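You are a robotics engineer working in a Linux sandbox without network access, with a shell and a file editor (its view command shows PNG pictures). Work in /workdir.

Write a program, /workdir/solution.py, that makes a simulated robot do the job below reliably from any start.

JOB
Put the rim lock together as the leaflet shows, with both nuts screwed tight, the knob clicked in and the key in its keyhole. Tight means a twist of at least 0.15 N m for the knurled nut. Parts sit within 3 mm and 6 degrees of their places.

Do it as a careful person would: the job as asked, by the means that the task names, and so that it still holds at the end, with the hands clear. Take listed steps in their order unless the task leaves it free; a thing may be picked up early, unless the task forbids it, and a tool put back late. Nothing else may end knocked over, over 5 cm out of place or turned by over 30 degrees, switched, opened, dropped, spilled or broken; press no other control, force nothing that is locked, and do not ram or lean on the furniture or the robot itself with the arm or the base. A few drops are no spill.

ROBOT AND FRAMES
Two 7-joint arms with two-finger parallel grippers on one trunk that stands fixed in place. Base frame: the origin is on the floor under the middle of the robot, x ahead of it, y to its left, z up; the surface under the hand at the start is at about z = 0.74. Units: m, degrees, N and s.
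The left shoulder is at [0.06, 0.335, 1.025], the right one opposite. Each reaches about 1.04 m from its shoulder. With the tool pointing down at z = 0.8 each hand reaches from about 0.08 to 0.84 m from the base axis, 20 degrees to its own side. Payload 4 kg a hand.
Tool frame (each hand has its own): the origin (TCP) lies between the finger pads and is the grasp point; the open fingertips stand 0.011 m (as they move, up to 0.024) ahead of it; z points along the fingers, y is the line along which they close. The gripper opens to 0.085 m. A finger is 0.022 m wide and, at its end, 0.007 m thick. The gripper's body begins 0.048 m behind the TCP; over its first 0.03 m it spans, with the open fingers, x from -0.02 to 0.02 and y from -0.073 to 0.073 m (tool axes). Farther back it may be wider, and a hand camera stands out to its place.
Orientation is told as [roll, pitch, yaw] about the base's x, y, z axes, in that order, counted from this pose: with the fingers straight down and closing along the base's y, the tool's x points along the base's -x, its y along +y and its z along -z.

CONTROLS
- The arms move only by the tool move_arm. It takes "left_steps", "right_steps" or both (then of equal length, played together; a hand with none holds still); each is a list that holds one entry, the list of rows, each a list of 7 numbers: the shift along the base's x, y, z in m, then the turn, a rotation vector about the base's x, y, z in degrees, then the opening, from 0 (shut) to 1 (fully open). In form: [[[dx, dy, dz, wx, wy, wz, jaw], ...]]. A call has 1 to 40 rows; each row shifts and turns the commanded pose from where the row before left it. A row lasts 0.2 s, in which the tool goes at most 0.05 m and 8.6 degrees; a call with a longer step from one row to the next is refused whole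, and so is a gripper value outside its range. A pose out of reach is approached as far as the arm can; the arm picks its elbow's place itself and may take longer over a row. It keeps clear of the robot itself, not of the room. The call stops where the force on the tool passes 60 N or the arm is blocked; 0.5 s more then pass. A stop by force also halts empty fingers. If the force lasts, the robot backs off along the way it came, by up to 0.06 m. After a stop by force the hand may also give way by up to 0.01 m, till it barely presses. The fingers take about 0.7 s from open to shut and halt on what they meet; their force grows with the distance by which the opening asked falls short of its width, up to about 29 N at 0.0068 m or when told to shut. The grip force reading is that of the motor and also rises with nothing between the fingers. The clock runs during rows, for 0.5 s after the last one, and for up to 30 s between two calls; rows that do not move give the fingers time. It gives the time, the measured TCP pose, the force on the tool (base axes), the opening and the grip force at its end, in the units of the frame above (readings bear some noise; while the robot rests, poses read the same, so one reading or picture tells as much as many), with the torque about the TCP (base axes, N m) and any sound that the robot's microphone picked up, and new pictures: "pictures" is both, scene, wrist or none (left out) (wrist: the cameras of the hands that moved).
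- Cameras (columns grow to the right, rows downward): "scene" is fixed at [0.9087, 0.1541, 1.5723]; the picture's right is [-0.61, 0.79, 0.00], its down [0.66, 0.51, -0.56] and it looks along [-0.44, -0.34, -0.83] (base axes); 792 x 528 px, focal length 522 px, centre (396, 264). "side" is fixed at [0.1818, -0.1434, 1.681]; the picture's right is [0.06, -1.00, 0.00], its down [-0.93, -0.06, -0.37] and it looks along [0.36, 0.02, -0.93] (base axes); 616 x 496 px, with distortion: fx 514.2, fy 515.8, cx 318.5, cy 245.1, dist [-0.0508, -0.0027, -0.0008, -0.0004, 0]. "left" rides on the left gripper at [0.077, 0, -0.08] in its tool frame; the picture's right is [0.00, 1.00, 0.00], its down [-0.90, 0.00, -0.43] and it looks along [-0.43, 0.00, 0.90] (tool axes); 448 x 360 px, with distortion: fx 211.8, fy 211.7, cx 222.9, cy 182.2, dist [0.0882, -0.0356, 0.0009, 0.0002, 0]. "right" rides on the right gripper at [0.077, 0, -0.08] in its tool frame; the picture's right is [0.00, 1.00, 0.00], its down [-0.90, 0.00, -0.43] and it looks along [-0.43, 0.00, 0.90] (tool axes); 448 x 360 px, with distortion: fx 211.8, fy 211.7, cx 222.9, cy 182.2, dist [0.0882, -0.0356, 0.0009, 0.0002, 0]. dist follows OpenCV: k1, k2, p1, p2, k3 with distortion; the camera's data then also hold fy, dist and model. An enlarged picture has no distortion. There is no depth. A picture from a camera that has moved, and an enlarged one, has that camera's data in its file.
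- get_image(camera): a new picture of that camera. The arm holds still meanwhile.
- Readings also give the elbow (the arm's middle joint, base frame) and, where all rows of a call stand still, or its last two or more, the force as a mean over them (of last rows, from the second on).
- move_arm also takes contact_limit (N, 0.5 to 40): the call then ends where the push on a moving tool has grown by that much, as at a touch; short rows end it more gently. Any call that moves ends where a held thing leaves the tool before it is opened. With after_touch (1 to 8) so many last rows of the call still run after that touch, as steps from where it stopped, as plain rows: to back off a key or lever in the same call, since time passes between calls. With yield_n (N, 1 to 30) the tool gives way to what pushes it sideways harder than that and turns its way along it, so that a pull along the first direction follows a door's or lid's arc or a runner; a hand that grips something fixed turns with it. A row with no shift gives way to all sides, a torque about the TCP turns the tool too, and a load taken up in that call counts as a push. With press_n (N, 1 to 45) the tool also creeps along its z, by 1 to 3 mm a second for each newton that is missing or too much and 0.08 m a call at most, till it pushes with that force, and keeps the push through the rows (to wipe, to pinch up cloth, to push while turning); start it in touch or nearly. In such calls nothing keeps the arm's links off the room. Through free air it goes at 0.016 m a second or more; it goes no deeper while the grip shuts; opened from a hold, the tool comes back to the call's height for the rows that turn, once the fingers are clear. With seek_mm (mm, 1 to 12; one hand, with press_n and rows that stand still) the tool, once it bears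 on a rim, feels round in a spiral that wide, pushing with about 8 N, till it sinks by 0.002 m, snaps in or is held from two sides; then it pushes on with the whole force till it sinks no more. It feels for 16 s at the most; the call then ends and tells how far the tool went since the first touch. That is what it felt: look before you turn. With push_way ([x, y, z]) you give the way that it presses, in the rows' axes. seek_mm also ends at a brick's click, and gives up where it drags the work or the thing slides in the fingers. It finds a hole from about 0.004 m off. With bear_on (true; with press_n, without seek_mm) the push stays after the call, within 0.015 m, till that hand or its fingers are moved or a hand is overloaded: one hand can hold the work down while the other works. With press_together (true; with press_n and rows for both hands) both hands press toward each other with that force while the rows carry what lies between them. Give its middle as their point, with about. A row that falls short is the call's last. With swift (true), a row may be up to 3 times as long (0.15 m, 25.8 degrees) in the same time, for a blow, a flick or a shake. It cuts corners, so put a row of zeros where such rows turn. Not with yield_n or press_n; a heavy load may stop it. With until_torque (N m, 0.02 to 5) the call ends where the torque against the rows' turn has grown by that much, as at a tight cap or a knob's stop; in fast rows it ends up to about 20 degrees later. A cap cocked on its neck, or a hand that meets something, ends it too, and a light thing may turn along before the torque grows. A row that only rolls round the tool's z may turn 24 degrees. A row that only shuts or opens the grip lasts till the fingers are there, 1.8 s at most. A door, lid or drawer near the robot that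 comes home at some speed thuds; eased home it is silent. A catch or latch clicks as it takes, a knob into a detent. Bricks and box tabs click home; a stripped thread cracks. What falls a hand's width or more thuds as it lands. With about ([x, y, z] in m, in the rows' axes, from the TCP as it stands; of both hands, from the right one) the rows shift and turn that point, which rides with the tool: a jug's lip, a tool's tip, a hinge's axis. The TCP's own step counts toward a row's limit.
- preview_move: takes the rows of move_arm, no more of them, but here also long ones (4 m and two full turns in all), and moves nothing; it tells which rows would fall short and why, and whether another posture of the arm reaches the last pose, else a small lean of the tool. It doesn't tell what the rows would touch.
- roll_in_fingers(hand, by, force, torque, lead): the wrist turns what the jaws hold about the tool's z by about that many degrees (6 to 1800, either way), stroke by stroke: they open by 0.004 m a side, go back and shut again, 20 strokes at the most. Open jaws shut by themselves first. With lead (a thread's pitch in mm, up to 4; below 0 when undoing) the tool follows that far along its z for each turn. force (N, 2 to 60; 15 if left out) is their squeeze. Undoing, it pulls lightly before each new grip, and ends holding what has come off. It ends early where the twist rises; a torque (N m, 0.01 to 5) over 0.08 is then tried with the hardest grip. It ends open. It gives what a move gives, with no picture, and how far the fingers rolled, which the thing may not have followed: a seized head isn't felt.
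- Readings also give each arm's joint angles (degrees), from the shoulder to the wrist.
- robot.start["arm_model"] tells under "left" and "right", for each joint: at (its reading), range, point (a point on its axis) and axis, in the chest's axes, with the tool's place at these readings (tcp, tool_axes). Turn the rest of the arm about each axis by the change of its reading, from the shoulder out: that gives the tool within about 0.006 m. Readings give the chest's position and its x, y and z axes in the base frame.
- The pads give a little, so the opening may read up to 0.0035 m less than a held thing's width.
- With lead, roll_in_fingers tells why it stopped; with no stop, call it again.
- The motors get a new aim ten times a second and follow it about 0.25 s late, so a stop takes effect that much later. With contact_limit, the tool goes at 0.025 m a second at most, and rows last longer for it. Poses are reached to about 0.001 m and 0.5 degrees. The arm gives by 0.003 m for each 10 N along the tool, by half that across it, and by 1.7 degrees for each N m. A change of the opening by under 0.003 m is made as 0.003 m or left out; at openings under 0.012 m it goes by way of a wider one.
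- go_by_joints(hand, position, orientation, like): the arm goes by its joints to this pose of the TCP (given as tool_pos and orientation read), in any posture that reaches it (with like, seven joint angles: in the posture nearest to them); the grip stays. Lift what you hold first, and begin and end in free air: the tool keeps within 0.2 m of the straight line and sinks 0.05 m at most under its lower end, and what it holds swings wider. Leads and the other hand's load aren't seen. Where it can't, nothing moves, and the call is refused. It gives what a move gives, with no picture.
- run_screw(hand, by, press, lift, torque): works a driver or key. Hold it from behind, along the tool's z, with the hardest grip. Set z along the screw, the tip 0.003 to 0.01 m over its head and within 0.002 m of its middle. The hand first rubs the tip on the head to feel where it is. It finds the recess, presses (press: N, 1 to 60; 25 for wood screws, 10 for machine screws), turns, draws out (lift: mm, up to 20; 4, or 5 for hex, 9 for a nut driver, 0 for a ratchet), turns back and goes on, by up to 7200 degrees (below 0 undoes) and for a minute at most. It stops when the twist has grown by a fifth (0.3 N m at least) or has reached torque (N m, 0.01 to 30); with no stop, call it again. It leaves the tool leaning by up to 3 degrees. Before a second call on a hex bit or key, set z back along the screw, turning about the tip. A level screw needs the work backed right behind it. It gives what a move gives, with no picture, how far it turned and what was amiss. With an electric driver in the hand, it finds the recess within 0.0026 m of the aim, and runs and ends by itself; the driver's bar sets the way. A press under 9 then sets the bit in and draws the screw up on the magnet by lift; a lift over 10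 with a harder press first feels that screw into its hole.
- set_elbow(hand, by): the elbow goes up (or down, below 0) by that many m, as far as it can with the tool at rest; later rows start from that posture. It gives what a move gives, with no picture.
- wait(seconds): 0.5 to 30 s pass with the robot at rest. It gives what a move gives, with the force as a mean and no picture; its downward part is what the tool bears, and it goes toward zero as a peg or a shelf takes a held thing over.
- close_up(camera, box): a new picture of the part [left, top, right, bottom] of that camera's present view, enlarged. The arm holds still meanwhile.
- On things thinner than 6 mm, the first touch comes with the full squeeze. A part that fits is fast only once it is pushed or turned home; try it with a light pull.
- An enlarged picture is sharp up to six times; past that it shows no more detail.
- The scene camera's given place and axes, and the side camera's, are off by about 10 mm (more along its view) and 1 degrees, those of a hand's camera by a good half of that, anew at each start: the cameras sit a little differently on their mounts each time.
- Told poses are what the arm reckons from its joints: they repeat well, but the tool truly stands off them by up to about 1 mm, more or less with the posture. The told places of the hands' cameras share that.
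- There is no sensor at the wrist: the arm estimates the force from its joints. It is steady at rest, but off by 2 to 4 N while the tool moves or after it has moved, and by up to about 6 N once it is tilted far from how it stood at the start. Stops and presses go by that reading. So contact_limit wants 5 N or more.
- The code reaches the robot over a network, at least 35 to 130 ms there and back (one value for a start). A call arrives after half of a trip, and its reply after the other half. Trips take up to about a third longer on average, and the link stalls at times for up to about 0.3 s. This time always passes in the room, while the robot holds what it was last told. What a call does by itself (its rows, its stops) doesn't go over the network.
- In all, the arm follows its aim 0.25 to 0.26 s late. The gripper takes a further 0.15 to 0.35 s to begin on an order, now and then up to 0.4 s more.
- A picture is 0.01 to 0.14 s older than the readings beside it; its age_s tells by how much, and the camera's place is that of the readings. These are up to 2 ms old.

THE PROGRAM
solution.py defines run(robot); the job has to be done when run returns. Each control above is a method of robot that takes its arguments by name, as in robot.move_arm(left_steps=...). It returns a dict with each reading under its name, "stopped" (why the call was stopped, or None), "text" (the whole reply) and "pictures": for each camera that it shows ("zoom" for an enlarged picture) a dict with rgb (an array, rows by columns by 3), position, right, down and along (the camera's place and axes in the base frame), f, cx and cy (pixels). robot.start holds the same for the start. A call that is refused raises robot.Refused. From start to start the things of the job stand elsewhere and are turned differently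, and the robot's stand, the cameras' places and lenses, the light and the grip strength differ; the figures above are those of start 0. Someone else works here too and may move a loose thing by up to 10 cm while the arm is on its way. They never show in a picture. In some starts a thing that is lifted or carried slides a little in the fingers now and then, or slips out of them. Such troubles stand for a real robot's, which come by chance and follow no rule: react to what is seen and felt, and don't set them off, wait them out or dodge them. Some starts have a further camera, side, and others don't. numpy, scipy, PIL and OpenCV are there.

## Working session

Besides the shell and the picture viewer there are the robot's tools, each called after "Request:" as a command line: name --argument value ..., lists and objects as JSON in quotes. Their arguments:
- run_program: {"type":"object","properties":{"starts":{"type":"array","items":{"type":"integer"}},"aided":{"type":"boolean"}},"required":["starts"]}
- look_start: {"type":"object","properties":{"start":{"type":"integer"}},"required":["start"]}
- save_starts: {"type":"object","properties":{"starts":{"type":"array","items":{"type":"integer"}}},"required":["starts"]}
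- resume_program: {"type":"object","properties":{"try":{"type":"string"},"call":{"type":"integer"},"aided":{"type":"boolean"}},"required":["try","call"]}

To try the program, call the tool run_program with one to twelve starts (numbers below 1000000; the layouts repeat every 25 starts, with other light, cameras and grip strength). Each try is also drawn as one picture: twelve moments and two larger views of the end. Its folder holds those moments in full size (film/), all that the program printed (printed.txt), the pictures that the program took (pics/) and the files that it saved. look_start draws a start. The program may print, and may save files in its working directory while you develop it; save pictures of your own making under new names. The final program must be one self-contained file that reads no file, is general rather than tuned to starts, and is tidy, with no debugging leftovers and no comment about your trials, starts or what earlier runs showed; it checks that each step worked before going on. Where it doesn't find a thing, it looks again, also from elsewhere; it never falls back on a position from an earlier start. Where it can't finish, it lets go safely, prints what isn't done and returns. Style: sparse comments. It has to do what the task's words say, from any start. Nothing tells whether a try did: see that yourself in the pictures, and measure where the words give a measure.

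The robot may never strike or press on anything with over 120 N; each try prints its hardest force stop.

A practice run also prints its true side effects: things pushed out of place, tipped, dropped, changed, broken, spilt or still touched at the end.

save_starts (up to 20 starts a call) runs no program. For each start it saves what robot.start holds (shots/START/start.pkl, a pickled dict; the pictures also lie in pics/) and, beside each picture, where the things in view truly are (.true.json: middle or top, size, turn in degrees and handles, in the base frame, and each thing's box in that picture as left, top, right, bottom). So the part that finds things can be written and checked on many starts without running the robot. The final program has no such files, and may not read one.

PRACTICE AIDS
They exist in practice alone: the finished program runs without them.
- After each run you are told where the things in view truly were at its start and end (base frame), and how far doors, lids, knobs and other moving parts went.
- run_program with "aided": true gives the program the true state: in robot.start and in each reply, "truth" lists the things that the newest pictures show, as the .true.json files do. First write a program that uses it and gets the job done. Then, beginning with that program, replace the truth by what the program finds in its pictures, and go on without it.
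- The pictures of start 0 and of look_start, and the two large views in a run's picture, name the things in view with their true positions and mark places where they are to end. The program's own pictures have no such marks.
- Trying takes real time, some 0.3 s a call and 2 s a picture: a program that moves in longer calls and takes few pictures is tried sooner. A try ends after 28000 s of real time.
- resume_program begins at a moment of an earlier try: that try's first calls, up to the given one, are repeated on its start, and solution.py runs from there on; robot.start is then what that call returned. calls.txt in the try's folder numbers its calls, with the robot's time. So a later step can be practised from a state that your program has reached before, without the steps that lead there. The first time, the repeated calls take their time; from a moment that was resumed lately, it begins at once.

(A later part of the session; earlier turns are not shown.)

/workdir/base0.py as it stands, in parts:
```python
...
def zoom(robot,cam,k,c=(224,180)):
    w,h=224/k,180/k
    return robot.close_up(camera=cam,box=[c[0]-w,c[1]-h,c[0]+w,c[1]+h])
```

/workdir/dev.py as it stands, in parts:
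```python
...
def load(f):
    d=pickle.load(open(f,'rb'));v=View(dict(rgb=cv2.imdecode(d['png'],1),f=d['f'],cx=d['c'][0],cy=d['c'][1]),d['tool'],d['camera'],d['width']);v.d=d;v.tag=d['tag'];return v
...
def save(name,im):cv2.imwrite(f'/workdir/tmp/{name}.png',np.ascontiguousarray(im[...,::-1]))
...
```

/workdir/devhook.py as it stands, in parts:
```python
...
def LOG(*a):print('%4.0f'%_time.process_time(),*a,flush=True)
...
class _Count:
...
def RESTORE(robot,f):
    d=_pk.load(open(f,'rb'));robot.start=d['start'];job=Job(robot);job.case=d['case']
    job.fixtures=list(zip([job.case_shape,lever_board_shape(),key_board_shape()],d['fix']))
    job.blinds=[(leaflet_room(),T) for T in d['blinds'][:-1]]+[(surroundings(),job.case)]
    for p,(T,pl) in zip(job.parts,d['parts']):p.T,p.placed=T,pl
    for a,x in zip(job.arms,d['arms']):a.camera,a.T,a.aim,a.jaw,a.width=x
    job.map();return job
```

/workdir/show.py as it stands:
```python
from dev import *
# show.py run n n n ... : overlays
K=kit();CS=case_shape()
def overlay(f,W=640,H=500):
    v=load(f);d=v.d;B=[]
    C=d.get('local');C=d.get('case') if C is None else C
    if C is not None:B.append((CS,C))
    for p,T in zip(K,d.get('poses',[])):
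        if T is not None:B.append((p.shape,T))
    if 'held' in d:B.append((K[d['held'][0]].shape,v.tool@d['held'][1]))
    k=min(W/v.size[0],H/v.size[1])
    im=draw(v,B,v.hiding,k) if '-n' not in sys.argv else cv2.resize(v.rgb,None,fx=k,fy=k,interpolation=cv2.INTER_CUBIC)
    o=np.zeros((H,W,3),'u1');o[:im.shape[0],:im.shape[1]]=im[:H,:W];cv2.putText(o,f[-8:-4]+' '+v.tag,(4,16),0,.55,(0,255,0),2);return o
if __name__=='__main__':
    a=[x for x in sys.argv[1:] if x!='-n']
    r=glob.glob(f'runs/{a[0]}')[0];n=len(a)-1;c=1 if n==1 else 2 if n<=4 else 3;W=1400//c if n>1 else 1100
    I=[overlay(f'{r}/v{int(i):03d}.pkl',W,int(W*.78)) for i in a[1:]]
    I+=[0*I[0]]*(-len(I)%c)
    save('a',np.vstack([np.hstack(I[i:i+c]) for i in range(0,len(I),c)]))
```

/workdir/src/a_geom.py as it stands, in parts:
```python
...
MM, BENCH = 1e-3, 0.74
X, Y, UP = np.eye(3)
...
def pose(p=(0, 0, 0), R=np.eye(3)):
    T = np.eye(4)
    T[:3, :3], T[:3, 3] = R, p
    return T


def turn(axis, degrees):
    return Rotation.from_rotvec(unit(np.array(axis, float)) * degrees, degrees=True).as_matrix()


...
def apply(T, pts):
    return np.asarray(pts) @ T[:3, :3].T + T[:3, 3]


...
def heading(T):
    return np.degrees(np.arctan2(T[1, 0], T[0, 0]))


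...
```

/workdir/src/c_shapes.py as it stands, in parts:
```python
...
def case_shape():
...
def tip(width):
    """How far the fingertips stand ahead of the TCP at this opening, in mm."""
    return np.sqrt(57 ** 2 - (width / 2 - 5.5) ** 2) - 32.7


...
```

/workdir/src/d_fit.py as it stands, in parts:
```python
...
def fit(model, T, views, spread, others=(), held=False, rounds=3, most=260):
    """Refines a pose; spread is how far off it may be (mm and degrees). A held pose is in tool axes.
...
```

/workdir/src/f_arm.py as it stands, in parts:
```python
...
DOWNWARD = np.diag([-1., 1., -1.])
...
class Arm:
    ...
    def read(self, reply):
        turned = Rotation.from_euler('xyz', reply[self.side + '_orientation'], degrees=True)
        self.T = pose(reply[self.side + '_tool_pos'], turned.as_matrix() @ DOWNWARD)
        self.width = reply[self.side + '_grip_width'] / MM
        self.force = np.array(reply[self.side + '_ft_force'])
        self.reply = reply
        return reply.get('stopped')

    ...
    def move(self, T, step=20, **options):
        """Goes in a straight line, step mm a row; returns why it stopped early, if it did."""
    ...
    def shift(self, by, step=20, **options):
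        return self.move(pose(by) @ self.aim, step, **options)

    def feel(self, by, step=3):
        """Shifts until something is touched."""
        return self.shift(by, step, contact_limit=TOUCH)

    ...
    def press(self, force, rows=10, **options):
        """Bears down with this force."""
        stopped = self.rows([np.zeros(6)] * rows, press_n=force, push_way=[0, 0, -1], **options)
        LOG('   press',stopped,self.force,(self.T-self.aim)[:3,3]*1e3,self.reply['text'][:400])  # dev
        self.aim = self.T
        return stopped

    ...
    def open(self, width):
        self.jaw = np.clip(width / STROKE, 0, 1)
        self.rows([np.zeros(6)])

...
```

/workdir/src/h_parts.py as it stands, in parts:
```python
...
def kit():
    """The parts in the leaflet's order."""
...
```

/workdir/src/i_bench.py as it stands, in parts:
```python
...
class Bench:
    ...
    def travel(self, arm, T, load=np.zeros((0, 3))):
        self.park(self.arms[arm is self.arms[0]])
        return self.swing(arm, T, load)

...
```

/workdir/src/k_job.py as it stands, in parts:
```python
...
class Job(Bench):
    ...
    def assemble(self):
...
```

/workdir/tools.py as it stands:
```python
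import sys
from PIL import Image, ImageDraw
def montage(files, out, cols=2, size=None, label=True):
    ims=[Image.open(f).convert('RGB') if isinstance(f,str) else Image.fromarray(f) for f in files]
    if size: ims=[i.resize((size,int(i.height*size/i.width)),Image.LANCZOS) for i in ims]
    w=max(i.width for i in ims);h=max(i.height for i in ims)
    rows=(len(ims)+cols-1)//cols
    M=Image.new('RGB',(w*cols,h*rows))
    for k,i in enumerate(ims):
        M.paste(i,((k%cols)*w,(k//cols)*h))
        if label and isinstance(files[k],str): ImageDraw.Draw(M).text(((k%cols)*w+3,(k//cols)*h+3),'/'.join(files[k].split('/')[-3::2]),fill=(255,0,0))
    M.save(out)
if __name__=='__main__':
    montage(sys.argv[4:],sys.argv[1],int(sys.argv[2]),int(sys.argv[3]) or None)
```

```bash
cd /workdir; for s in 0 8; do cat runs/014_start$s/printed.txt | cut -c1-330 | sed -n '/SAVE lock cover/,/SAVE door knob call 6[23]/p' | grep -v '^ *\[v\|^left_\|^right_\|^chest\|joints allow'; echo; done
```

```text
 101 == SAVE lock cover call 425 clock 381.7 569.8
 102  inspect lock cover 0.81 [0.81 0.81 0.81 0.81 0.81] [-142.14 -177.35    6.77] moved [ 0.07  0.27 -0.98] up [0. 0. 1.]
 103 PLAN lock cover right 0.0 open 35 tilts 0 0
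 103  hover 0.75 [-0.1  -0.13  0.46] 0.1
 103  closed 26.0 26 [-0.32 -0.14  0.02  0.07  0.16  0.2 ]
 103  held [0.72 0.73] [ 0.1  -0.11 -0.38] [0.03 0.   0.1 ]
 103  case 0.61 [-0.18  0.05 -0.06  0.   -0.02 -0.07]
 104  held [0.73 0.74] [-0.06 -0.02  0.  ] [-0.07  0.06 -0.02]
 104  case 0.48 [ 0.24  0.19 -0.34  0.11  0.02  0.01]
 104    trim [-0.01  0.36 -0.  ]
 104  down False short 0.59 miss [0.06 0.48] F [1.  0.6 3.7]
 104  misfit lock cover [ 0.29 -0.45 -0.3 ] 0.1
 104  seated 0.68
 104 == SAVE knurled nut call 483 clock 381.7 611.4
 106        0 [0.36 0.1 ] 0.36
 106        1 [0.11 0.19] 0.19
 106        2 [0.23 0.07] 0.23
 106  inspect knurled nut 0.39 [0.39 0.36 0.37 0.25 0.33] [183.42 123.96   6.58] moved [-1.02 -0.3   0.25] up [ 0.01 -0.01  1.  ]
 107  check door key 0.57 [ 0.25 -0.37  1.16]
 108        0 [0.67 0.14 0.12 0.15] 0.67
 108  found knurled nut 0.67 [120.2  107.14   6.73] up [0.   0.02 1.  ]
 109  inspect knurled nut 0.79 [0.78 0.79 0.78 0.78 0.54] [120.04 106.84   6.58] moved [-0.3   0.16 -0.15] up [0. 0. 1.]
 109 PLAN knurled nut right 0.2 open 34.2 tilts 0 0
 110  hover 0.7 [0.01 0.09 0.06] 0.2
 110  closed 24.8 25.2 [-0.38 -0.08  0.47  0.25  0.08 -0.2 ]
 110  held [0.85 0.85] [ 0.13 -0.1   0.07] [ 0.36  0.89 -0.05]
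 110  case 0.43 [-0.52  0.27  0.26 -0.01  0.19 -0.03]
 110  held [0.83 0.83] [ 0.05 -0.03 -0.01] [ 0.26  0.26 -0.02]
 110  case 0.42 [-0.19  0.    0.14 -0.    0.11  0.09]
 110    stopped: stopped in row 6 (right hand): the force on the tool changed by as much as was asked; the commanded  F [ 1.  -0.9  2.8]
 110  down True short 5.45 miss [ 0.15 -0.08] F [ 1.  -0.9  2.8]
 110 clock: 725.8
fingers rolled: 900.0
strokes: 6
 110 clock: 797.5
fingers rolled: 890.0
strokes: 6
 110 clock: 845.5
fingers rolled: 371.0
strokes: 5
stopped: the twist at the wrist rose to the torque asked for
 110  misfit knurled nut [0.07 0.03 0.93] 0.8
 110  seated 0.74
 110 == SAVE knurled nut call 548 clock 381.7 849.6
 111  inspect knurled nut 0.74 [0.74 0.73 0.73 0.74 0.74] [ -19.37 -114.48    6.64] moved [0.33 0.   0.73] up [0.01 0.   1.  ]
 111 PLAN knurled nut right 0.0 open 34.2 tilts 0 0
 111  hover 0.76 [0.02 0.38 0.01] 0.1
 111  closed 23.1 25.2 [ 0.12 -0.42  0.4  -0.19 -0.13  0.  ]
 111  held [0.85 0.86] [ 0.19 -0.19 -0.06] [-0.03  0.75  0.01]
 112  case 0.6 [-0.29  0.29 -0.28  0.04  0.06 -0.02]
 112  held [0.84 0.87] [ 0.79 -0.01  1.51] [0.06 0.7  0.07]
 112  case 0.62 [-0.29  0.1  -0.09  0.01  0.04 -0.08]
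 112    stopped: stopped in row 5 (right hand): the force on the tool changed by as much as was asked; the commanded  F [ 1.4 -0.9  2.6]
 112  down True short 7.41 miss [ 0.02 -0.2 ] F [ 1.4 -0.9  2.6]
 112 clock: 939.9
fingers rolled: 810.0
strokes: 6
 112 clock: 1010.9
fingers rolled: 900.0
strokes: 6
 112 clock: 1062.1
fingers rolled: 464.0
strokes: 5
stopped: the twist at the wrist rose to the torque asked for
 112  misfit knurled nut [-0.11 -0.08 -0.06] 0.8
 112  seated 0.81
 112 == SAVE door knob call 584 clock 381.7 1066.1
 113  inspect door knob 0.6 [0.59 0.6  0.6  0.6  0.23] [-146.22  137.84   14.17] moved [-0.34 -0.27  0.47] up [0.93 0.22 0.3 ]
 114 PLAN door knob right 4.2 open 53.0 tilts 27 45
 114  hover 0.61 [-0.15  0.16  0.11] 0.6
 114  closed 42.4 44.0 [ 0.31  0.13  0.39 -0.31 -0.05 -0.  ]
 114  held [0.74 0.75] [ 0.2  -0.48 -0.19] [ 0.27  0.01 -0.21]
 114  case 0.62 [-0.04  0.04 -0.16  0.02  0.04 -0.1 ]
 115  held [0.72 0.73] [ 0.09 -0.01 -0.15] [ 0.09 -0.04 -0.02]
 115  case 0 [ 0.51  0.27 -0.05  0.03  0.05 -0.11]
 115    trim [-0.04  0.08  0.  ]
 115    stopped: stopped in row 18 (right hand): the force on the tool changed by as much as was asked; the commanded F [0.7 0.5 1.3]
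 115  down True short 1.94 miss [0.34 0.42] F [0.7 0.5 1.3]
 115  misfit door knob [-0.82  0.51  2.16] 0.3
 115  seated 0.68
 115 == SAVE door knob call 631 clock 381.7 1115.2

  90 == SAVE lock cover call 410 clock 147.0 519.5
  90  inspect lock cover 0.76 [0.76 0.76 0.76 0.76 0.74] [-205.46 -161.79    6.93] moved [-0.11  0.51 -0.93] up [ 0. -0.  1.]
  91 PLAN lock cover right 0.2 open 35 tilts 9 9
  91  hover 0.76 [ 0.24 -0.26  0.54] 0.2
  91  closed 26.0 26 [ 0.13 -0.12  1.03  0.03 -0.24  0.08]
  92  held [0.77 0.78] [ 0.24 -0.14 -0.29] [ 0.22 -0.08  0.09]
  92  case 0.74 [ 0.1  -1.23 -0.03 -0.01 -0.    0.03]
  92  held [0.8 0.8] [-0.2  -0.03  0.12] [-0.14  0.01 -0.29]
  92  case 0.54 [-0.26  0.35  0.12 -0.27  0.   -0.07]
  92    trim [0.78 0.06 0.  ]
  92  down False short 0.47 miss [0.88 0.19] F [-2.9  0.5  3.4]
  93  misfit lock cover [-0.41  0.01  0.07] 0.2
  93  seated 0.72
  93 == SAVE knurled nut call 471 clock 147.0 560.5
  93  inspect knurled nut 0.76 [0.76 0.76 0.76 0.76 0.76] [ 167.01 -109.      6.72] moved [-0.1   0.31 -0.2 ] up [ 0.   -0.01  1.  ]
  94 PLAN knurled nut right 0.2 open 34.2 tilts 1 0
  94  hover 0.75 [0.09 0.12 0.07] 0.2
  94  closed 24.9 25.2 [-0.12 -0.03  0.76 -0.16  0.03  0.12]
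  94  held [0.85 0.86] [-0.03 -0.13  0.03] [0.11 0.46 0.01]
  94  case 0 [0. 0. 0. 0. 0. 0.]
  94  held [0.86 0.86] [-0.   -0.    0.02] [0.07 0.21 0.01]
  94  case 0 [0. 0. 0. 0. 0. 0.]
  94    stopped: stopped in row 6 (right hand): the force on the tool changed by as much as was asked; the commanded  F [-1.4  1.9  2.2]
  94  down True short 6.46 miss [0.21 0.58] F [-1.4  1.9  2.2]
  94 clock: 652.6
fingers rolled: 810.0
strokes: 6
  94 clock: 724.9
fingers rolled: 910.0
strokes: 6
  94 clock: 776.8
fingers rolled: 490.0
strokes: 5
stopped: the twist at the wrist rose to the torque asked for
  95  misfit knurled nut [-0.25 -0.14 -0.03] 0.4
  95  seated 0.79
  95 == SAVE knurled nut call 510 clock 147.0 781.1
  95  inspect knurled nut 0.77 [0.77 0.77 0.54 0.76 0.77] [ 96.37 100.38   6.87] moved [-0.25  0.55  0.32] up [ 0.   -0.01  1.  ]
  96 ASIDE knurled nut right 0.9
  96  hover 0.67 [-0.2  -0.27 -0.03] 0.3
  96  closed 24.9 25.2 [-0.11 -0.5   0.59  0.07  0.1   0.14]
  96  held [0.73 0.74] [ 0.11 -0.08  0.04] [0.02 0.5  0.03]
  96    stopped: stopped in row 8 (right hand): the force on the tool changed by as much as was asked; the commanded  F [0.3 1.6 2. ]
  96 == SAVE knurled nut call 537 clock 147.0 817.7
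  96  inspect knurled nut 0.85 [0.85 0.85 0.84 0.85 0.85] [  99.42 -209.84    6.97] moved [-0.1   0.21  0.23] up [-0.  0.  1.]
  97 PLAN knurled nut right 0.2 open 34.2 tilts 0 0
  97  hover 0.79 [ 0.67  0.29 -0.08] 0.4
  97  closed 23.1 25.2 [ 0.11  0.2   0.07 -0.   -0.12  0.04]
  97  held [0.86 0.86] [ 0.31 -0.14 -0.  ] [0.06 0.68 0.01]
  97  case 0.5 [-0.15  0.2   0.31 -0.   -0.1   0.22]
  97  held [0.84 0.84] [ 0.13 -0.02 -0.09] [ 0.08  0.25 -0.  ]
  97  case 0.52 [ 0.04 -0.13  0.06  0.08 -0.1   0.03]
  97    stopped: stopped in row 7 (right hand): the force on the tool changed by as much as was asked; the commanded  F [1.5 0.5 2. ]
  97  down True short 6.08 miss [ 0.13 -0.06] F [1.5 0.5 2. ]
  97 clock: 927.7
fingers rolled: 940.0
strokes: 6
  97 clock: 999.7
fingers rolled: 910.0
strokes: 6
  97 clock: 1038.8
fingers rolled: 336.0
strokes: 4
stopped: the twist at the wrist rose to the torque asked for
  97  misfit knurled nut [ 0.09  0.11 -0.18] 0.7
  97  seated 0.82
  97 == SAVE door knob call 573 clock 147.0 1042.7
  99  inspect door knob 0.58 [0.57 0.58 0.54 0.32 0.57] [-143.34  138.02   14.27] moved [ 0.81  0.83 -1.36] up [0.92 0.23 0.3 ]
  99 PLAN door knob left 4.2 open 53.0 tilts 36 36
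  99  hover 0.56 [-0.35 -0.19 -0.07] 0.5
  99  closed 42.5 44.0 [ 0.21 -0.64 -0.51 -0.01 -0.06  0.01]
  99    REFUSED it found no way there; nothing moved
 100  held [0.68 0.69] [ 0.25 -0.14 -0.11] [-0.04  0.23 -0.21]
 100  case 0 [0. 0. 0. 0. 0. 0.]
 100  held [0.69 0.71] [ 0.15 -0.04 -0.13] [-0.14  0.33 -0.21]
 100  case 0 [0. 0. 0. 0. 0. 0.]
 100    trim [ 0.49 -0.8   0.  ]
 100    stopped: stopped in row 18 (left hand): the force on the tool changed by as much as was asked; the commanded  F [ 0.  -0.1  3.8]
 100  down True short 1.65 miss [ 0.46 -0.33] F [ 0.  -0.1  3.8]
 101  misfit door knob [-0.57  0.25  2.52] 0.5
 101  seated 0.68
 101 == SAVE door knob call 623 clock 1099.0 1058.5
```

```bash
cd /workdir; grep -h SOUND runs/014*/printed.txt | head; ls runs/014_start0 runs/014_start3| grep '^s'; python3 - <<'E'
def sub(f,a,b,n=1):
    s=open(f).read();assert a in s,(f,a);open(f,'w').write(s.replace(a,b) if n==0 else s.replace(a,b,n))
sub('/workdir/src/f_arm.py',"self.reply['text'][:400])","[l for l in self.reply['text'].split('\\n') if not l.startswith(('left','right','chest'))],list(self.reply))")
E
cat > tmp/main.py <<'E'
def run(robot):
    robot=_Count(robot,631);job=RESTORE(robot,'/workdir/runs/014_start0/s0631.pkl')
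    knob=job.parts[9];arm=job.arms[1]
    top=apply(knob.T,np.array([0,0,72*MM]))
    T=pose(top+UP*(tip(0)*MM+0.015),turn(UP,0)@DOWNWARD)
    job.travel(arm,pose(UP*0.02)@T);arm.open(0);arm.move(T)
    arm.feel(-UP*0.02,2);LOG('touch',(arm.T[2,3]-tip(0)*MM-job.case[2,3])*1e3,arm.force)
    for f in 8,14,22,32,3:
        arm.press(f);LOG(f,(arm.T[2,3]-tip(0)*MM-job.case[2,3])*1e3,arm.force)
    arm.shift(UP*0.008);arm.feel(-UP*0.02,2);LOG('touch',(arm.T[2,3]-tip(0)*MM-job.case[2,3])*1e3,arm.force)
    arm.shift(UP*0.04);arm.open(40)
    knob.placed=True
    job.assemble()
E
./build devhook.py tmp/main.py
```

```text
s0118.pkl
s0151.pkl
s0195.pkl
s0215.pkl
s0258.pkl
s0298.pkl
s0338.pkl
s0357.pkl
s0390.pkl
s0425.pkl
s0483.pkl
s0548.pkl
s0584.pkl
s0631.pkl
solution.py
s0129.pkl
s0162.pkl
s0203.pkl
solution.py
1572 solution.py
```

Request:
resume_program --try "014_start0" --call 631

```text
start 0: the program ran to its end; ended at 1194 s after 48 calls; force stops 0; side effects: none; picture: runs/015_start0/film.png
truly, at the start (base frame, m): latch bolt middle [0.448, -0.353, 0.747], turned 67.0 degrees; latch spring middle [0.717, -0.184, 0.745], turned 94.0 degrees; follower middle [0.512, -0.215, 0.75], turned -131.0 degrees; dead bolt middle [0.42, -0.192, 0.747], turned -15.0 degrees; brass lever middle [0.569, 0.051, 0.759], turned -90.0 degrees; blued lever middle [0.607, 0.051, 0.759], turned -90.0 degrees; lock cover middle [0.429, 0.002, 0.747], turned -94.0 degrees; door key middle [0.633, -0.333, 0.784], turned -90.0 degrees; knurled nut middle [0.492, -0.121, 0.746], turned -84.0 degrees; knurled nut middle [0.731, -0.323, 0.746], turned 116.0 degrees; door knob middle [0.745, 0.007, 0.755], turned -20.0 degrees; door board middle [0.562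, 0.22, 0.781], turned -90.0 degrees; door board middle [0.602, 0.22, 0.781], turned -90.0 degrees; oak peg middle [0.47, 0.183, 0.767], turned -90.0 degrees; oak peg middle [0.47, 0.221, 0.767], turned -90.0 degrees; door board middle [0.642, 0.22, 0.781], turned -90.0 degrees
truly, at the end (base frame, m): latch bolt middle [0.633, -0.164, 0.762], turned -90.0 degrees; latch spring middle [0.634, -0.084, 0.76], turned 90.0 degrees; follower middle [0.614, -0.116, 0.762], turned -91.0 degrees; dead bolt middle [0.583, -0.172, 0.762], turned -90.0 degrees; brass lever middle [0.584, -0.153, 0.762], turned -90.0 degrees; blued lever middle [0.583, -0.153, 0.766], turned -90.0 degrees; lock cover middle [0.607, -0.14, 0.783], turned -90.0 degrees; door key middle [0.606, -0.156, 0.788], turned -90.0 degrees; knurled nut middle [0.609, -0.198, 0.784], turned -142.0 degrees; knurled nut middle [0.573, -0.082, 0.784], turned 108.0 degrees; door knob middle [0.609, -0.116, 0.796], turned 89.0 degrees; door stile middle [0.427, 0.54, 0.76], turned -90.0 degrees; door stile middle [0.487, 0.54, 0.76], turned -90.0 degrees; oak peg middle [0.47, 0.259, 0.767], turned -90.0 degrees
ntation', 'right_ft_force', 'right_mean force', 'right_torque', 'right_grip_width', 'right_grip_force', 'right_joint angles', 'right_elbow', "right joints allow a turn about the tool's z of", 'chest position', 'chest axes', 'heard', 'pictures']
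   2 22 91.66049511825702 [-1.5 -1.  20.9]
   2    press None [-5.4 -2.9 32.6] [ 0.   0.  -0.1] ['clock: 1139.8'] ['stopped', 'text', 'clock', 'left_tool_pos', 'left_orientation', 'left_ft_force', 'left_mean force', 'left_torque', 'left_grip_width', 'left_grip_force', 'left_joint angles', 'left_elbow', 'right_tool_pos', 'right_orientation', 'right_ft_force', 'right_mean force', 'right_torque', 'right_grip_width', 'right_grip_force', 'right_joint angles', 'right_elbow', "right joints allow a turn about the tool's z of", 'chest position', 'chest axes', 'pictures']
   2 32 91.56049511825704 [-5.4 -2.9 32.6]
   2    press None [2.  0.7 2.2] [-0.7 -0.9  0.7] ['clock: 1142.3'] ['stopped', 'text', 'clock', 'left_tool_pos', 'left_orientation', 'left_ft_force', 'left_mean force', 'left_torque', 'left_grip_width', 'left_grip_force', 'left_joint angles', 'left_elbow', 'right_tool_pos', 'right_orientation', 'right_ft_force', 'right_mean force', 'right_torque', 'right_grip_width', 'right_grip_force', 'right_joint angles', 'right_elbow', "right joints allow a turn about the tool's z of", 'chest position', 'chest axes', 'pictures']
   2 3 92.26049511825696 [2.  0.7 2.2]
   2    stopped: stopped in row 7 (right hand): the force on the tool changed by as much as was asked; the commanded  F [ 1.2 -0.1  2.5]
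   2 touch 92.06049511825698 [ 1.2 -0.1  2.5]
   2 == SAVE door key call 646 clock 0.0 1147.7
   2  inspect door key 0.6 [0.6  0.37 0.29 0.21 0.2 ] [193.57  25.76  43.68] moved [-0.53  0.17 -0.54] up [-0.09 -0.    1.  ]
       [v001 inspect door key]
       [v002 inspect door key]
   3 PLAN door key right 0.6 open 13.3 tilts 14 9
   3  hover 0.7 [ 0.2   0.08 -0.01] 0.5
       [v003 hover door key]
   3  closed 4.4 4.3 [ 0.15 -0.01  0.88  0.04  0.13 -0.11]
   3  held [0.74 0.75] [-0.22 -0.09 -0.01] [ 0.13 -0.97  0.12]
   3  case 0.78 [-0.19  0.18  0.63 -0.31  0.04 -0.15]
       [v004 held door key]
   3  held [0.68 0.69] [-0.05 -0.09  0.13] [-0.06 -0.04  0.01]
   3  case 0.76 [ 0.19  0.16 -0.09 -0.18  0.03 -0.02]
       [v005 held door key]
   3    trim [ 0.15 -0.05  0.  ]
   3  down False short -0.52 miss [ 0.15 -0.15] F [ 0.4 -0.1  3.4]
       [v006 seated door key]
   3  misfit door key [ 0.45 -0.26 -0.6 ] 0.8
   3  seated 0.57
```

```bash
cd /workdir; cut -c1-200 runs/015_start0/printed.txt | head -12
```

```text
   2    stopped: stopped in row 11 (right hand): the force on the tool changed by as much as was asked; the commanded F [2.  0.8 2.8]
   2 touch 93.26049511825696 [2.  0.8 2.8]
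   2    press None [1.6 0.8 8.2] [ 0.58  0.45 -0.1 ] ['clock: 1132.0'] ['stopped', 'text', 'clock', 'left_tool_pos', 'left_orientation', 'left_ft_force', 'left_mean force', 'left_torque', 'left_grip_w
   2 8 93.16049511825697 [1.6 0.8 8.2]
   2    press None [ 0.4  0.3 13.7] [ 0.5  0.5 -0.5] ['clock: 1134.6'] ['stopped', 'text', 'clock', 'left_tool_pos', 'left_orientation', 'left_ft_force', 'left_mean force', 'left_torque', 'left_grip_w
   2 14 92.66049511825702 [ 0.4  0.3 13.7]
   2    SOUND 640 heard: snap
   2    press None [-1.5 -1.  20.9] [-0.2  0.3 -1. ] ['clock: 1137.2', 'heard: snap'] ['stopped', 'text', 'clock', 'left_tool_pos', 'left_orientation', 'left_ft_force', 'left_mean force', 'left_torque
   2 22 91.66049511825702 [-1.5 -1.  20.9]
   2    press None [-5.4 -2.9 32.6] [ 0.   0.  -0.1] ['clock: 1139.8'] ['stopped', 'text', 'clock', 'left_tool_pos', 'left_orientation', 'left_ft_force', 'left_mean force', 'left_torque', 'left_grip_w
   2 32 91.56049511825704 [-5.4 -2.9 32.6]
   2    press None [2.  0.7 2.2] [-0.7 -0.9  0.7] ['clock: 1142.3'] ['stopped', 'text', 'clock', 'left_tool_pos', 'left_orientation', 'left_ft_force', 'left_mean force', 'left_torque', 'left_grip_widt
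```

View /workdir/runs/015_start0/film.png

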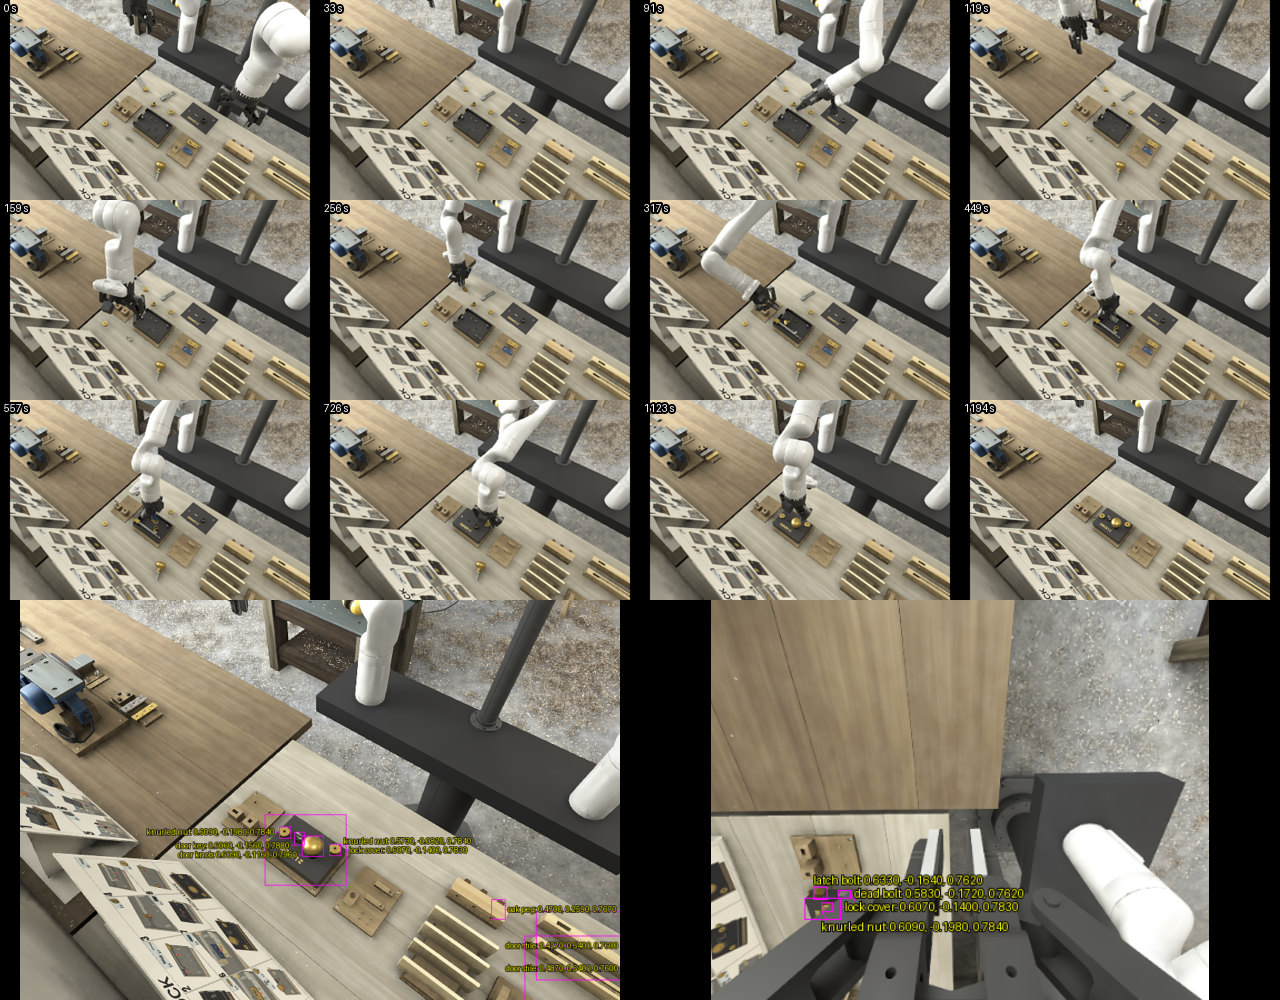

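```bash
cd /workdir; grep -v '^ *\[v\|check\|   [0-3] \[' runs/014_start6/printed.txt | cut -c1-200 | head -60; ./py show.py 014_start6 19 20 21 22 23 25
```

```text
   3 case 0.59 [0.56 0.05 0.73] -90.17356490726705
   4  cal left 0.65 [560.08  59.96 735.95] -89.83 0.86
   5  cal left 0.54 [557.09  60.58 737.89] -89.85 0.83
   5  cal left 0.68 [555.86  57.39 739.94] -89.73 0.6
   6  cal left 0.65 [557.49  58.6  738.02] -90.07 0.5
   7  cal left 0.56 [560.64  60.56 740.1 ] -90.15 0.49
   7  cal right 0.66 [551.71  69.01 733.98] -90.05 0.58
   8  cal right 0.66 [563.41  50.16 738.7 ] -89.88 0.24
   9  cal right 0.7 [560.77  64.01 728.93] -90.07 0.63
  10  cal right 0.76 [563.4   60.06 729.86] -90.19 0.59
  11  cal right 0.72 [564.06  66.38 733.04] -90.21 0.37
  11  mounts [ -0.44  -0.92  -2.01  -0.8   -0.02   0.39  -2.73  -3.26 -11.35  -0.42  -0.22  -0.18] [0.51 0.36 0.5  0.69 0.93 0.68 0.3  1.13 0.51 0.38] case [556.98  60.01 739.82] -90.16467472228126 0.
  15 leaflet 0.61 [ 18.51 169.74   4.08] 3.7025576367361173
  15 board 0.3 [-175.87   -0.1    -0.2    -0.03    0.05   -0.82]
  15 board 0.44 [165.07  -0.59  -0.16  -0.06   0.07   0.15]
  21  found lock cover 0.59 [-198.82 -155.82    6.91] up [ 0.03 -0.04  1.  ]
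  26  found latch bolt 0.47 [ 23.53 115.91   7.01] up [-0.    0.01  1.  ]
  32  found dead bolt 0.59 [ -40.02 -169.83    8.42] up [ 0.02 -0.01  1.  ]
  40  found door knob 0.64 [212.1  117.06  11.75] up [ 0.92 -0.24  0.3 ]
  45  found knurled nut 0.71 [ 157.91 -171.6     6.93] up [0.01 0.02 1.  ]
  49  found knurled nut 0.5 [-104.41  107.8     7.02] up [ 0.01 -0.    1.  ]
  55  found latch spring 0.48 [-247.85  113.84    4.96] up [-0.7  -0.71  0.08]
  60  found follower 0.57 [ 113.41 -143.7     8.19] up [-0.01  0.01  1.  ]
  61 == SAVE latch spring call 125 clock 148.1 136.6
  71  inspect latch spring 0.53 [0.5  0.36 0.45 0.53 0.49] [-248.    113.32    4.65] moved [-0.52  0.15 -0.31] up [-0.91 -0.41 -0.02]
  71 PLAN latch spring left 1.6 open 19 tilts 1 5
  72  hover 0.57 [0.62 0.6  0.14] 0.8
  72  closed 10.0 10 [-0.26 -0.01  0.45  0.01 -0.05 -0.13]
  72  held [0.55 0.57] [-0.38  0.62 -0.15] [ 0.01 -0.2   0.1 ]
  72  case 0.62 [-0.86  0.83  0.46  0.06  0.12 -0.14]
  73  held [0.52 0.53] [ 0.06  0.1  -0.01] [ 0.01  0.48 -0.21]
  73  case 0.64 [-0.61 -0.3   0.84 -0.02  0.1   0.09]
  73    trim [ 0.09  0.02 -0.  ]
  73  down False short -0.48 miss [ 0.27 -0.07] F [0.4 1.9 1. ]
  75  misfit latch spring [-2.65 -0.31 -0.06] 0.4
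  75  seated 0.54
  75 == SAVE latch spring call 159 clock 230.8 136.6
  81  inspect latch spring 0.63 [0.56 0.55 0.36 0.58 0.57] [-58.31  28.1   20.74] moved [1.32 2.25 1.45] up [-0.68 -0.73 -0.01]
  85 PLAN latch spring left 9.8 open 16 tilts 30 27
  85  hover 0.61 [-1.01  0.19 -0.04] 2.0
  85  closed 9.6 10 [ 0.45 -0.28  0.05  0.04  0.22  0.17]
  86  held [0.46 0.49] [0.05 0.72 1.75] [0.29 4.21 1.29]
  86  case 0.55 [-0.44  0.64  0.17  0.03 -0.29 -0.22]
  86  held [0.34 0.31] [0.21 0.02 0.06] [-0.06 -1.48 -0.25]
  86  case 0.58 [-0.06  0.15 -0.   -0.    0.    0.1 ]
  86    trim [ 0.32 -0.02 -0.  ]
  86  down False short -0.82 miss [-0.25  0.07] F [-1.2 -1.4  0.2]
  88  misfit latch spring [ 2.04 -0.47  0.01] 0.7
  88  seated 0.67
  88 == SAVE latch bolt call 192 clock 284.4 136.6
  91  inspect latch bolt 0.48 [0.48 0.4  0.29 0.32 0.37] [ 22.26 117.16  10.49] moved [1.25 1.27 3.48] up [0.01 0.01 1.  ]
  91 PLAN latch bolt left 2.5 open 16.6 tilts 1 0
  91  hover 0.55 [ 0.51  0.21 -0.19] 0.6
  91  closed 8.1 7.6 [-0.78  0.01  0.58 -0.18  0.11 -0.2 ]
  91  held [0.44 0.49] [-0.18  0.73 -0.15] [-2.   -0.92 -0.01]
  91  case 0.5 [ 0.21  0.57  0.36  0.02  0.1  -0.34]
  92  held [0.49 0.49] [-0.05 -0.14 -0.13] [ 0.04 -0.22  0.13]
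  92  case 0.56 [-0.05  0.1   0.16  0.03  0.04 -0.1 ]
  92    trim [-0.06  0.34  0.  ]
  92    stopped: stopped in row 6 (left hand): the force on the tool changed by as much as was asked; the commanded p F [-0.7  1.3  1.6]
```

View /workdir/tmp/a.png

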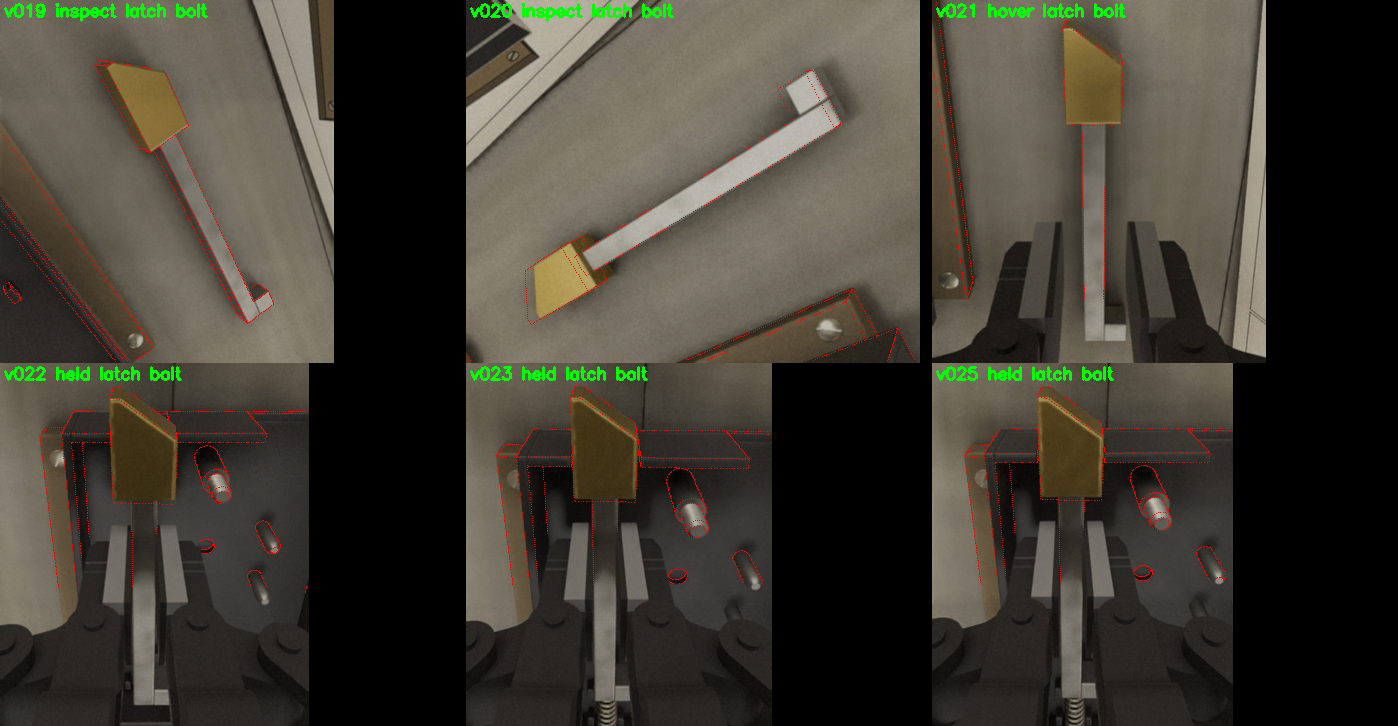

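```bash
cd /workdir; cat > tmp/t3.py <<'E'
from dev import *
K=kit();CS=case_shape()
for r,ns in (('014_start6',(19,20,21)),('012_start6',(13,14,15))):
  for n in ns:
    v=load(f'runs/{r}/v{n:03d}.pkl');d=v.d
    m=K[1].shape;T=d['poses'][1].copy();T=pose([*T[:2,3],0.74],turn(UP,heading(T)))
    T,s=fit(m,T,[v],(2,2,0.02,0.05,0.05,1),rounds=5)
    T2,s2=fit(m,T,[v],(2,2,3,1,1,1),rounds=5)
    C,sc=fit(CS,d['case'],[v],(2,2,0.02,0.02,0.02,0.3),rounds=4)
    print(n,round(s,2),apply(T,m.centre)*1e3,round(heading(T),2),'free',round(s2,2),apply(T2,m.centre)*1e3,'| case',round(sc,2),(C-d['case'])[:3,3]*1e3,'eye',(v.eye-apply(T,m.centre))*1e3,'mount',v.d['camera'][:3,3]*1e3)
E
./py tmp/t3.py; grep -h 'mounts\| cal ' runs/012_start6/printed.txt;  grep -h 'mounts' runs/01[24]*/printed.txt | cut -c1-170
```

```text
19 0.55 [675.105  36.271 747.002] 90.26 free 0.64 [674.76   36.656 748.201] | case 0.55 [1.598 0.42  0.001] eye [-54.987  91.284 197.16 ] mount [ 78.452  -0.092 -82.252]
20 0.79 [673.972  35.789 747.001] 90.29 free 0.82 [673.975  35.973 746.583] | case 0.46 [ 0.802 -0.32   0.   ] eye [  -1.155 -104.851  197.693] mount [ 78.452  -0.092 -82.252]
21 0.71 [674.578  36.971 747.001] 90.27 free 0.73 [674.621  37.209 748.298] | case 0.64 [ 1.256  0.656 -0.001] eye [ -1.99   86.182 150.27 ] mount [ 78.452  -0.092 -82.252]
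13 0.55 [674.979  36.627 747.002] 90.23 free 0.65 [674.625  37.034 748.268] | case 0.46 [0.064 0.58  0.   ] eye [-53.472  90.584 197.223] mount [ 78.335  -0.146 -82.428]
14 0.68 [674.597  35.559 747.002] 90.47 free 0.72 [674.594  35.56  746.902] | case 0.29 [1.464 0.005 0.   ] eye [-53.679 -90.629 197.455] mount [ 78.335  -0.146 -82.428]
15 0.74 [672.281  36.749 746.999] 90.55 free 0.76 [672.209  37.15  746.325] | case 0.5 [-0.818 -0.206 -0.   ] eye [   5.499 -107.341  140.846] mount [ 85.698  -2.854 -88.815]
   2  cal left 0.67 [560.04  60.54 736.12] -89.81 0.93
   3  cal left 0.54 [556.96  60.96 738.05] -89.8 0.79
   3  cal left 0.67 [555.68  57.45 739.98] -89.74 0.61
   4  cal left 0.65 [557.49  58.46 737.82] -90.06 0.5
   4  cal left 0.55 [560.78  60.88 740.41] -90.1 0.53
   4  cal right 0.65 [552.05  69.11 733.93] -90.05 0.6
   5  cal right 0.67 [563.25  50.1  738.54] -89.78 0.27
   5  cal right 0.7 [560.74  64.03 728.85] -90.07 0.6
   6  cal right 0.75 [563.37  60.17 730.11] -90.2 0.56
   6  cal right 0.72 [564.2   66.36 732.91] -90.21 0.32
   7  mounts [ -0.49  -0.74  -2.12  -0.8   -0.     0.42  -2.55  -3.42 -11.55  -0.45  -0.23  -0.12] [0.28 0.2  0.46 0.66 0.99 0.49 0.29 1.04 0.33 0.49] case [556.91  60.22 739.95] -90.17988801054567 0.021515184506083414
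   6  mounts [ 0.26  2.22 -1.84 -0.07  0.05  0.19  2.98  2.39 -3.68  0.08  0.24  0.2 ] [0.15 0.14 0.31 0.42 0.42 0.29 0.16 0.47 0.31 0.33] case [ 606.7  -140.05  739.75] 
   7  mounts [ -0.49  -0.74  -2.12  -0.8   -0.     0.42  -2.55  -3.42 -11.55  -0.45  -0.23  -0.12] [0.28 0.2  0.46 0.66 0.99 0.49 0.29 1.04 0.33 0.49] case [556.91  60.22
  11  mounts [-0.03  2.5  -1.95 -0.    0.09  0.17  2.67  2.75 -3.77  0.14  0.29  0.29] [0.08 0.21 0.3  0.32 0.34 0.43 0.23 0.57 0.18 0.41] case [ 606.77 -140.08  739.91] 
  12  mounts [  6.08   0.53  -1.23  -0.47  -0.35  -0.18   1.65  -3.77 -10.6    0.69  -0.17  -0.45] [0.61 0.46 0.37 0.25 0.27 0.2  0.63 0.76 0.26 0.5 ] case [607.15   9.9 
  11  mounts [ -0.44  -0.92  -2.01  -0.8   -0.02   0.39  -2.73  -3.26 -11.35  -0.42  -0.22  -0.18] [0.51 0.36 0.5  0.69 0.93 0.68 0.3  1.13 0.51 0.38] case [556.98  60.01
  11  mounts [-3.02 -1.74 -4.36  0.04  0.24 -0.09 -7.7   4.25  0.94 -0.24 -0.08  0.05] [0.23 0.28 0.35 0.21 0.22 0.27 0.27 0.45 0.23 0.26] case [ 706.85 -140.34  739.71] 
```

```bash
cd /workdir; ls shots/0 shots/0/pics start0 start0/pics; python3 -c "
import json
d=json.load(open('shots/0/pics/000_scene.true.json'))
for t in (d if isinstance(d,list) else d.items()):print(t)
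" | cut -c1-260 | head -40; cat runs/015_start0/printed.txt | tail -3; ls runs/015_start0 runs/015_start0/film
```

```text
shots/0:
pics
start.pkl

shots/0/pics:
000_left.json
000_left.png
000_left.true.json
000_right.json
000_right.png
000_right.true.json
000_scene.json
000_scene.png
000_scene.true.json
000_side.json
000_side.png
000_side.true.json

start0:
pics

start0/pics:
000_left.json
000_left.png
000_right.json
000_right.png
000_scene.json
000_scene.png
000_side.json
000_side.png
('time_s', 0.0)
('things', [{'name': 'latch bolt', 'centre': [0.448, -0.353, 0.747], 'size': [0.126, 0.022, 0.014], 'yaw': 67.0, 'tilt': 0, 'foot_top_z': [0.74, 0.754], 'box': [327, 198, 364, 243]}, {'name': 'latch spring', 'centre': [0.717, -0.184, 0.745], 'size': [0.033, 0.
       [v006 seated door key]
   3  misfit door key [ 0.45 -0.26 -0.6 ] 0.8
   3  seated 0.57
runs/015_start0:
calls.txt
film
film.png
pics
printed.txt
s0646.pkl
solution.py
v001.pkl
v002.pkl
v003.pkl
v004.pkl
v005.pkl
v006.pkl

runs/015_start0/film:
00_0s.png
01_33s.png
02_91s.png
03_119s.png
04_159s.png
05_256s.png
06_317s.png
07_449s.png
08_557s.png
09_726s.png
10_1123s.png
11_1194s.png
```

View /workdir/start0/pics/000_side.png

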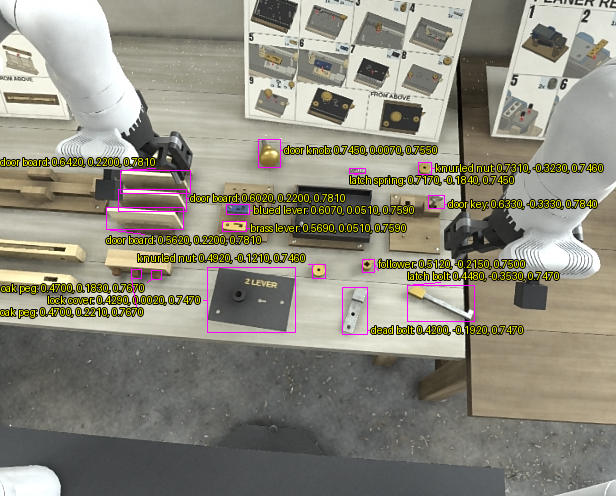

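```bash
cd /workdir; python3 -c "
import json
d=json.load(open('shots/0/pics/000_scene.true.json'))
for t in d['things'][:12]:print({k:v for k,v in t.items() if k!='box'})
print([k for k in d])
"; ls; ls runs | head -30; ls runs/002*/pics | head -40
```

```text
{'name': 'latch bolt', 'centre': [0.448, -0.353, 0.747], 'size': [0.126, 0.022, 0.014], 'yaw': 67.0, 'tilt': 0, 'foot_top_z': [0.74, 0.754]}
{'name': 'latch spring', 'centre': [0.717, -0.184, 0.745], 'size': [0.033, 0.01, 0.01], 'yaw': 94.0, 'tilt': 0, 'foot_top_z': [0.74, 0.75]}
{'name': 'follower', 'centre': [0.512, -0.215, 0.75], 'size': [0.017, 0.027, 0.02], 'yaw': -131.0, 'tilt': 0, 'foot_top_z': [0.74, 0.76]}
{'name': 'dead bolt', 'centre': [0.42, -0.192, 0.747], 'size': [0.086, 0.022, 0.014], 'yaw': -15.0, 'tilt': 0, 'foot_top_z': [0.74, 0.754]}
{'name': 'brass lever', 'centre': [0.569, 0.051, 0.759], 'size': [0.045, 0.019, 0.004], 'yaw': -90.0, 'tilt': 0, 'foot_top_z': [0.757, 0.761]}
{'name': 'blued lever', 'centre': [0.607, 0.051, 0.759], 'size': [0.045, 0.019, 0.004], 'yaw': -90.0, 'tilt': 0, 'foot_top_z': [0.757, 0.761]}
{'name': 'lock cover', 'centre': [0.429, 0.002, 0.747], 'size': [0.15, 0.104, 0.014], 'yaw': -94.0, 'tilt': 0, 'foot_top_z': [0.74, 0.754]}
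{'name': 'door key', 'centre': [0.633, -0.333, 0.784], 'size': [0.025, 0.006, 0.071], 'yaw': -90.0, 'tilt': 4, 'foot_top_z': [0.747, 0.82]}
{'name': 'knurled nut', 'centre': [0.492, -0.121, 0.746], 'size': [0.025, 0.025, 0.013], 'yaw': -84.0, 'tilt': 0, 'foot_top_z': [0.74, 0.753]}
{'name': 'knurled nut', 'centre': [0.731, -0.323, 0.746], 'size': [0.025, 0.025, 0.013], 'yaw': 116.0, 'tilt': 0, 'foot_top_z': [0.74, 0.753]}
{'name': 'door knob', 'centre': [0.745, 0.007, 0.755], 'size': [0.044, 0.044, 0.072], 'yaw': -20.0, 'tilt': 72, 'foot_top_z': [0.718, 0.791]}
{'name': 'door board', 'centre': [0.562, 0.22, 0.781], 'size': [0.132, 0.008, 0.066], 'yaw': -90.0, 'tilt': 0, 'foot_top_z': [0.748, 0.814]}
['time_s', 'things']
__pycache__
base0.py
build
data
dev.py
devhook.py
kin0.py
kin1.py
pics
py
runs
shots
show.py
solution.py
src
start0
tmp
tools.py
truths.py
002_start0
003_start0
004_start0
005_start0
006_start0
007_start0
008_start5
009_start5
010_start8
011_start0
011_start1
011_start10
011_start11
011_start2
011_start3
011_start4
011_start5
011_start6
011_start7
011_start9
012_start0
012_start6
013_start0
014_start0
014_start3
014_start6
014_start8
015_start0
000_left.json
000_left.png
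000_right.json
000_right.png
000_scene.json
000_scene.png
000_side.json
000_side.png
001_zoom.json
001_zoom.png
002_zoom.json
002_zoom.png
003_zoom.json
003_zoom.png
004_zoom.json
004_zoom.png
005_zoom.json
005_zoom.png
006_zoom.json
006_zoom.png
007_zoom.json
007_zoom.png
008_zoom.json
008_zoom.png
009_zoom.json
009_zoom.png
010_zoom.json
010_zoom.png
011_zoom.json
011_zoom.png
012_zoom.json
012_zoom.png
```

```bash
cd /workdir; ls pics data; cat > tmp/t3.py <<'E'
from dev import *
F=sorted(glob.glob('runs/002_start0/pics/*zoom.png'))
print(len(F))
I=[]
for f in F[:30]:
    im=cv2.resize(cv2.imread(f)[...,::-1],(230,180),interpolation=cv2.INTER_AREA).copy();cv2.putText(im,f[-12:-9],(3,14),0,.5,(255,0,0),2);I.append(im)
I+=[0*I[0]]*(-len(I)%6)
save('a',np.vstack([np.hstack(I[i:i+6]) for i in range(0,len(I),6)]))
E
./py tmp/t3.py
```

```text
data:
cal.pkl
d005.pkl
d006.pkl
delta0.npy
items2.pkl
lay0.pkl
lay1.pkl
lay10.pkl
lay11.pkl
lay2.pkl
lay3.pkl
lay4.pkl
lay5.pkl
lay6.pkl
lay7.pkl
lay8.pkl
lay9.pkl
mount0.npy

pics:
12
```

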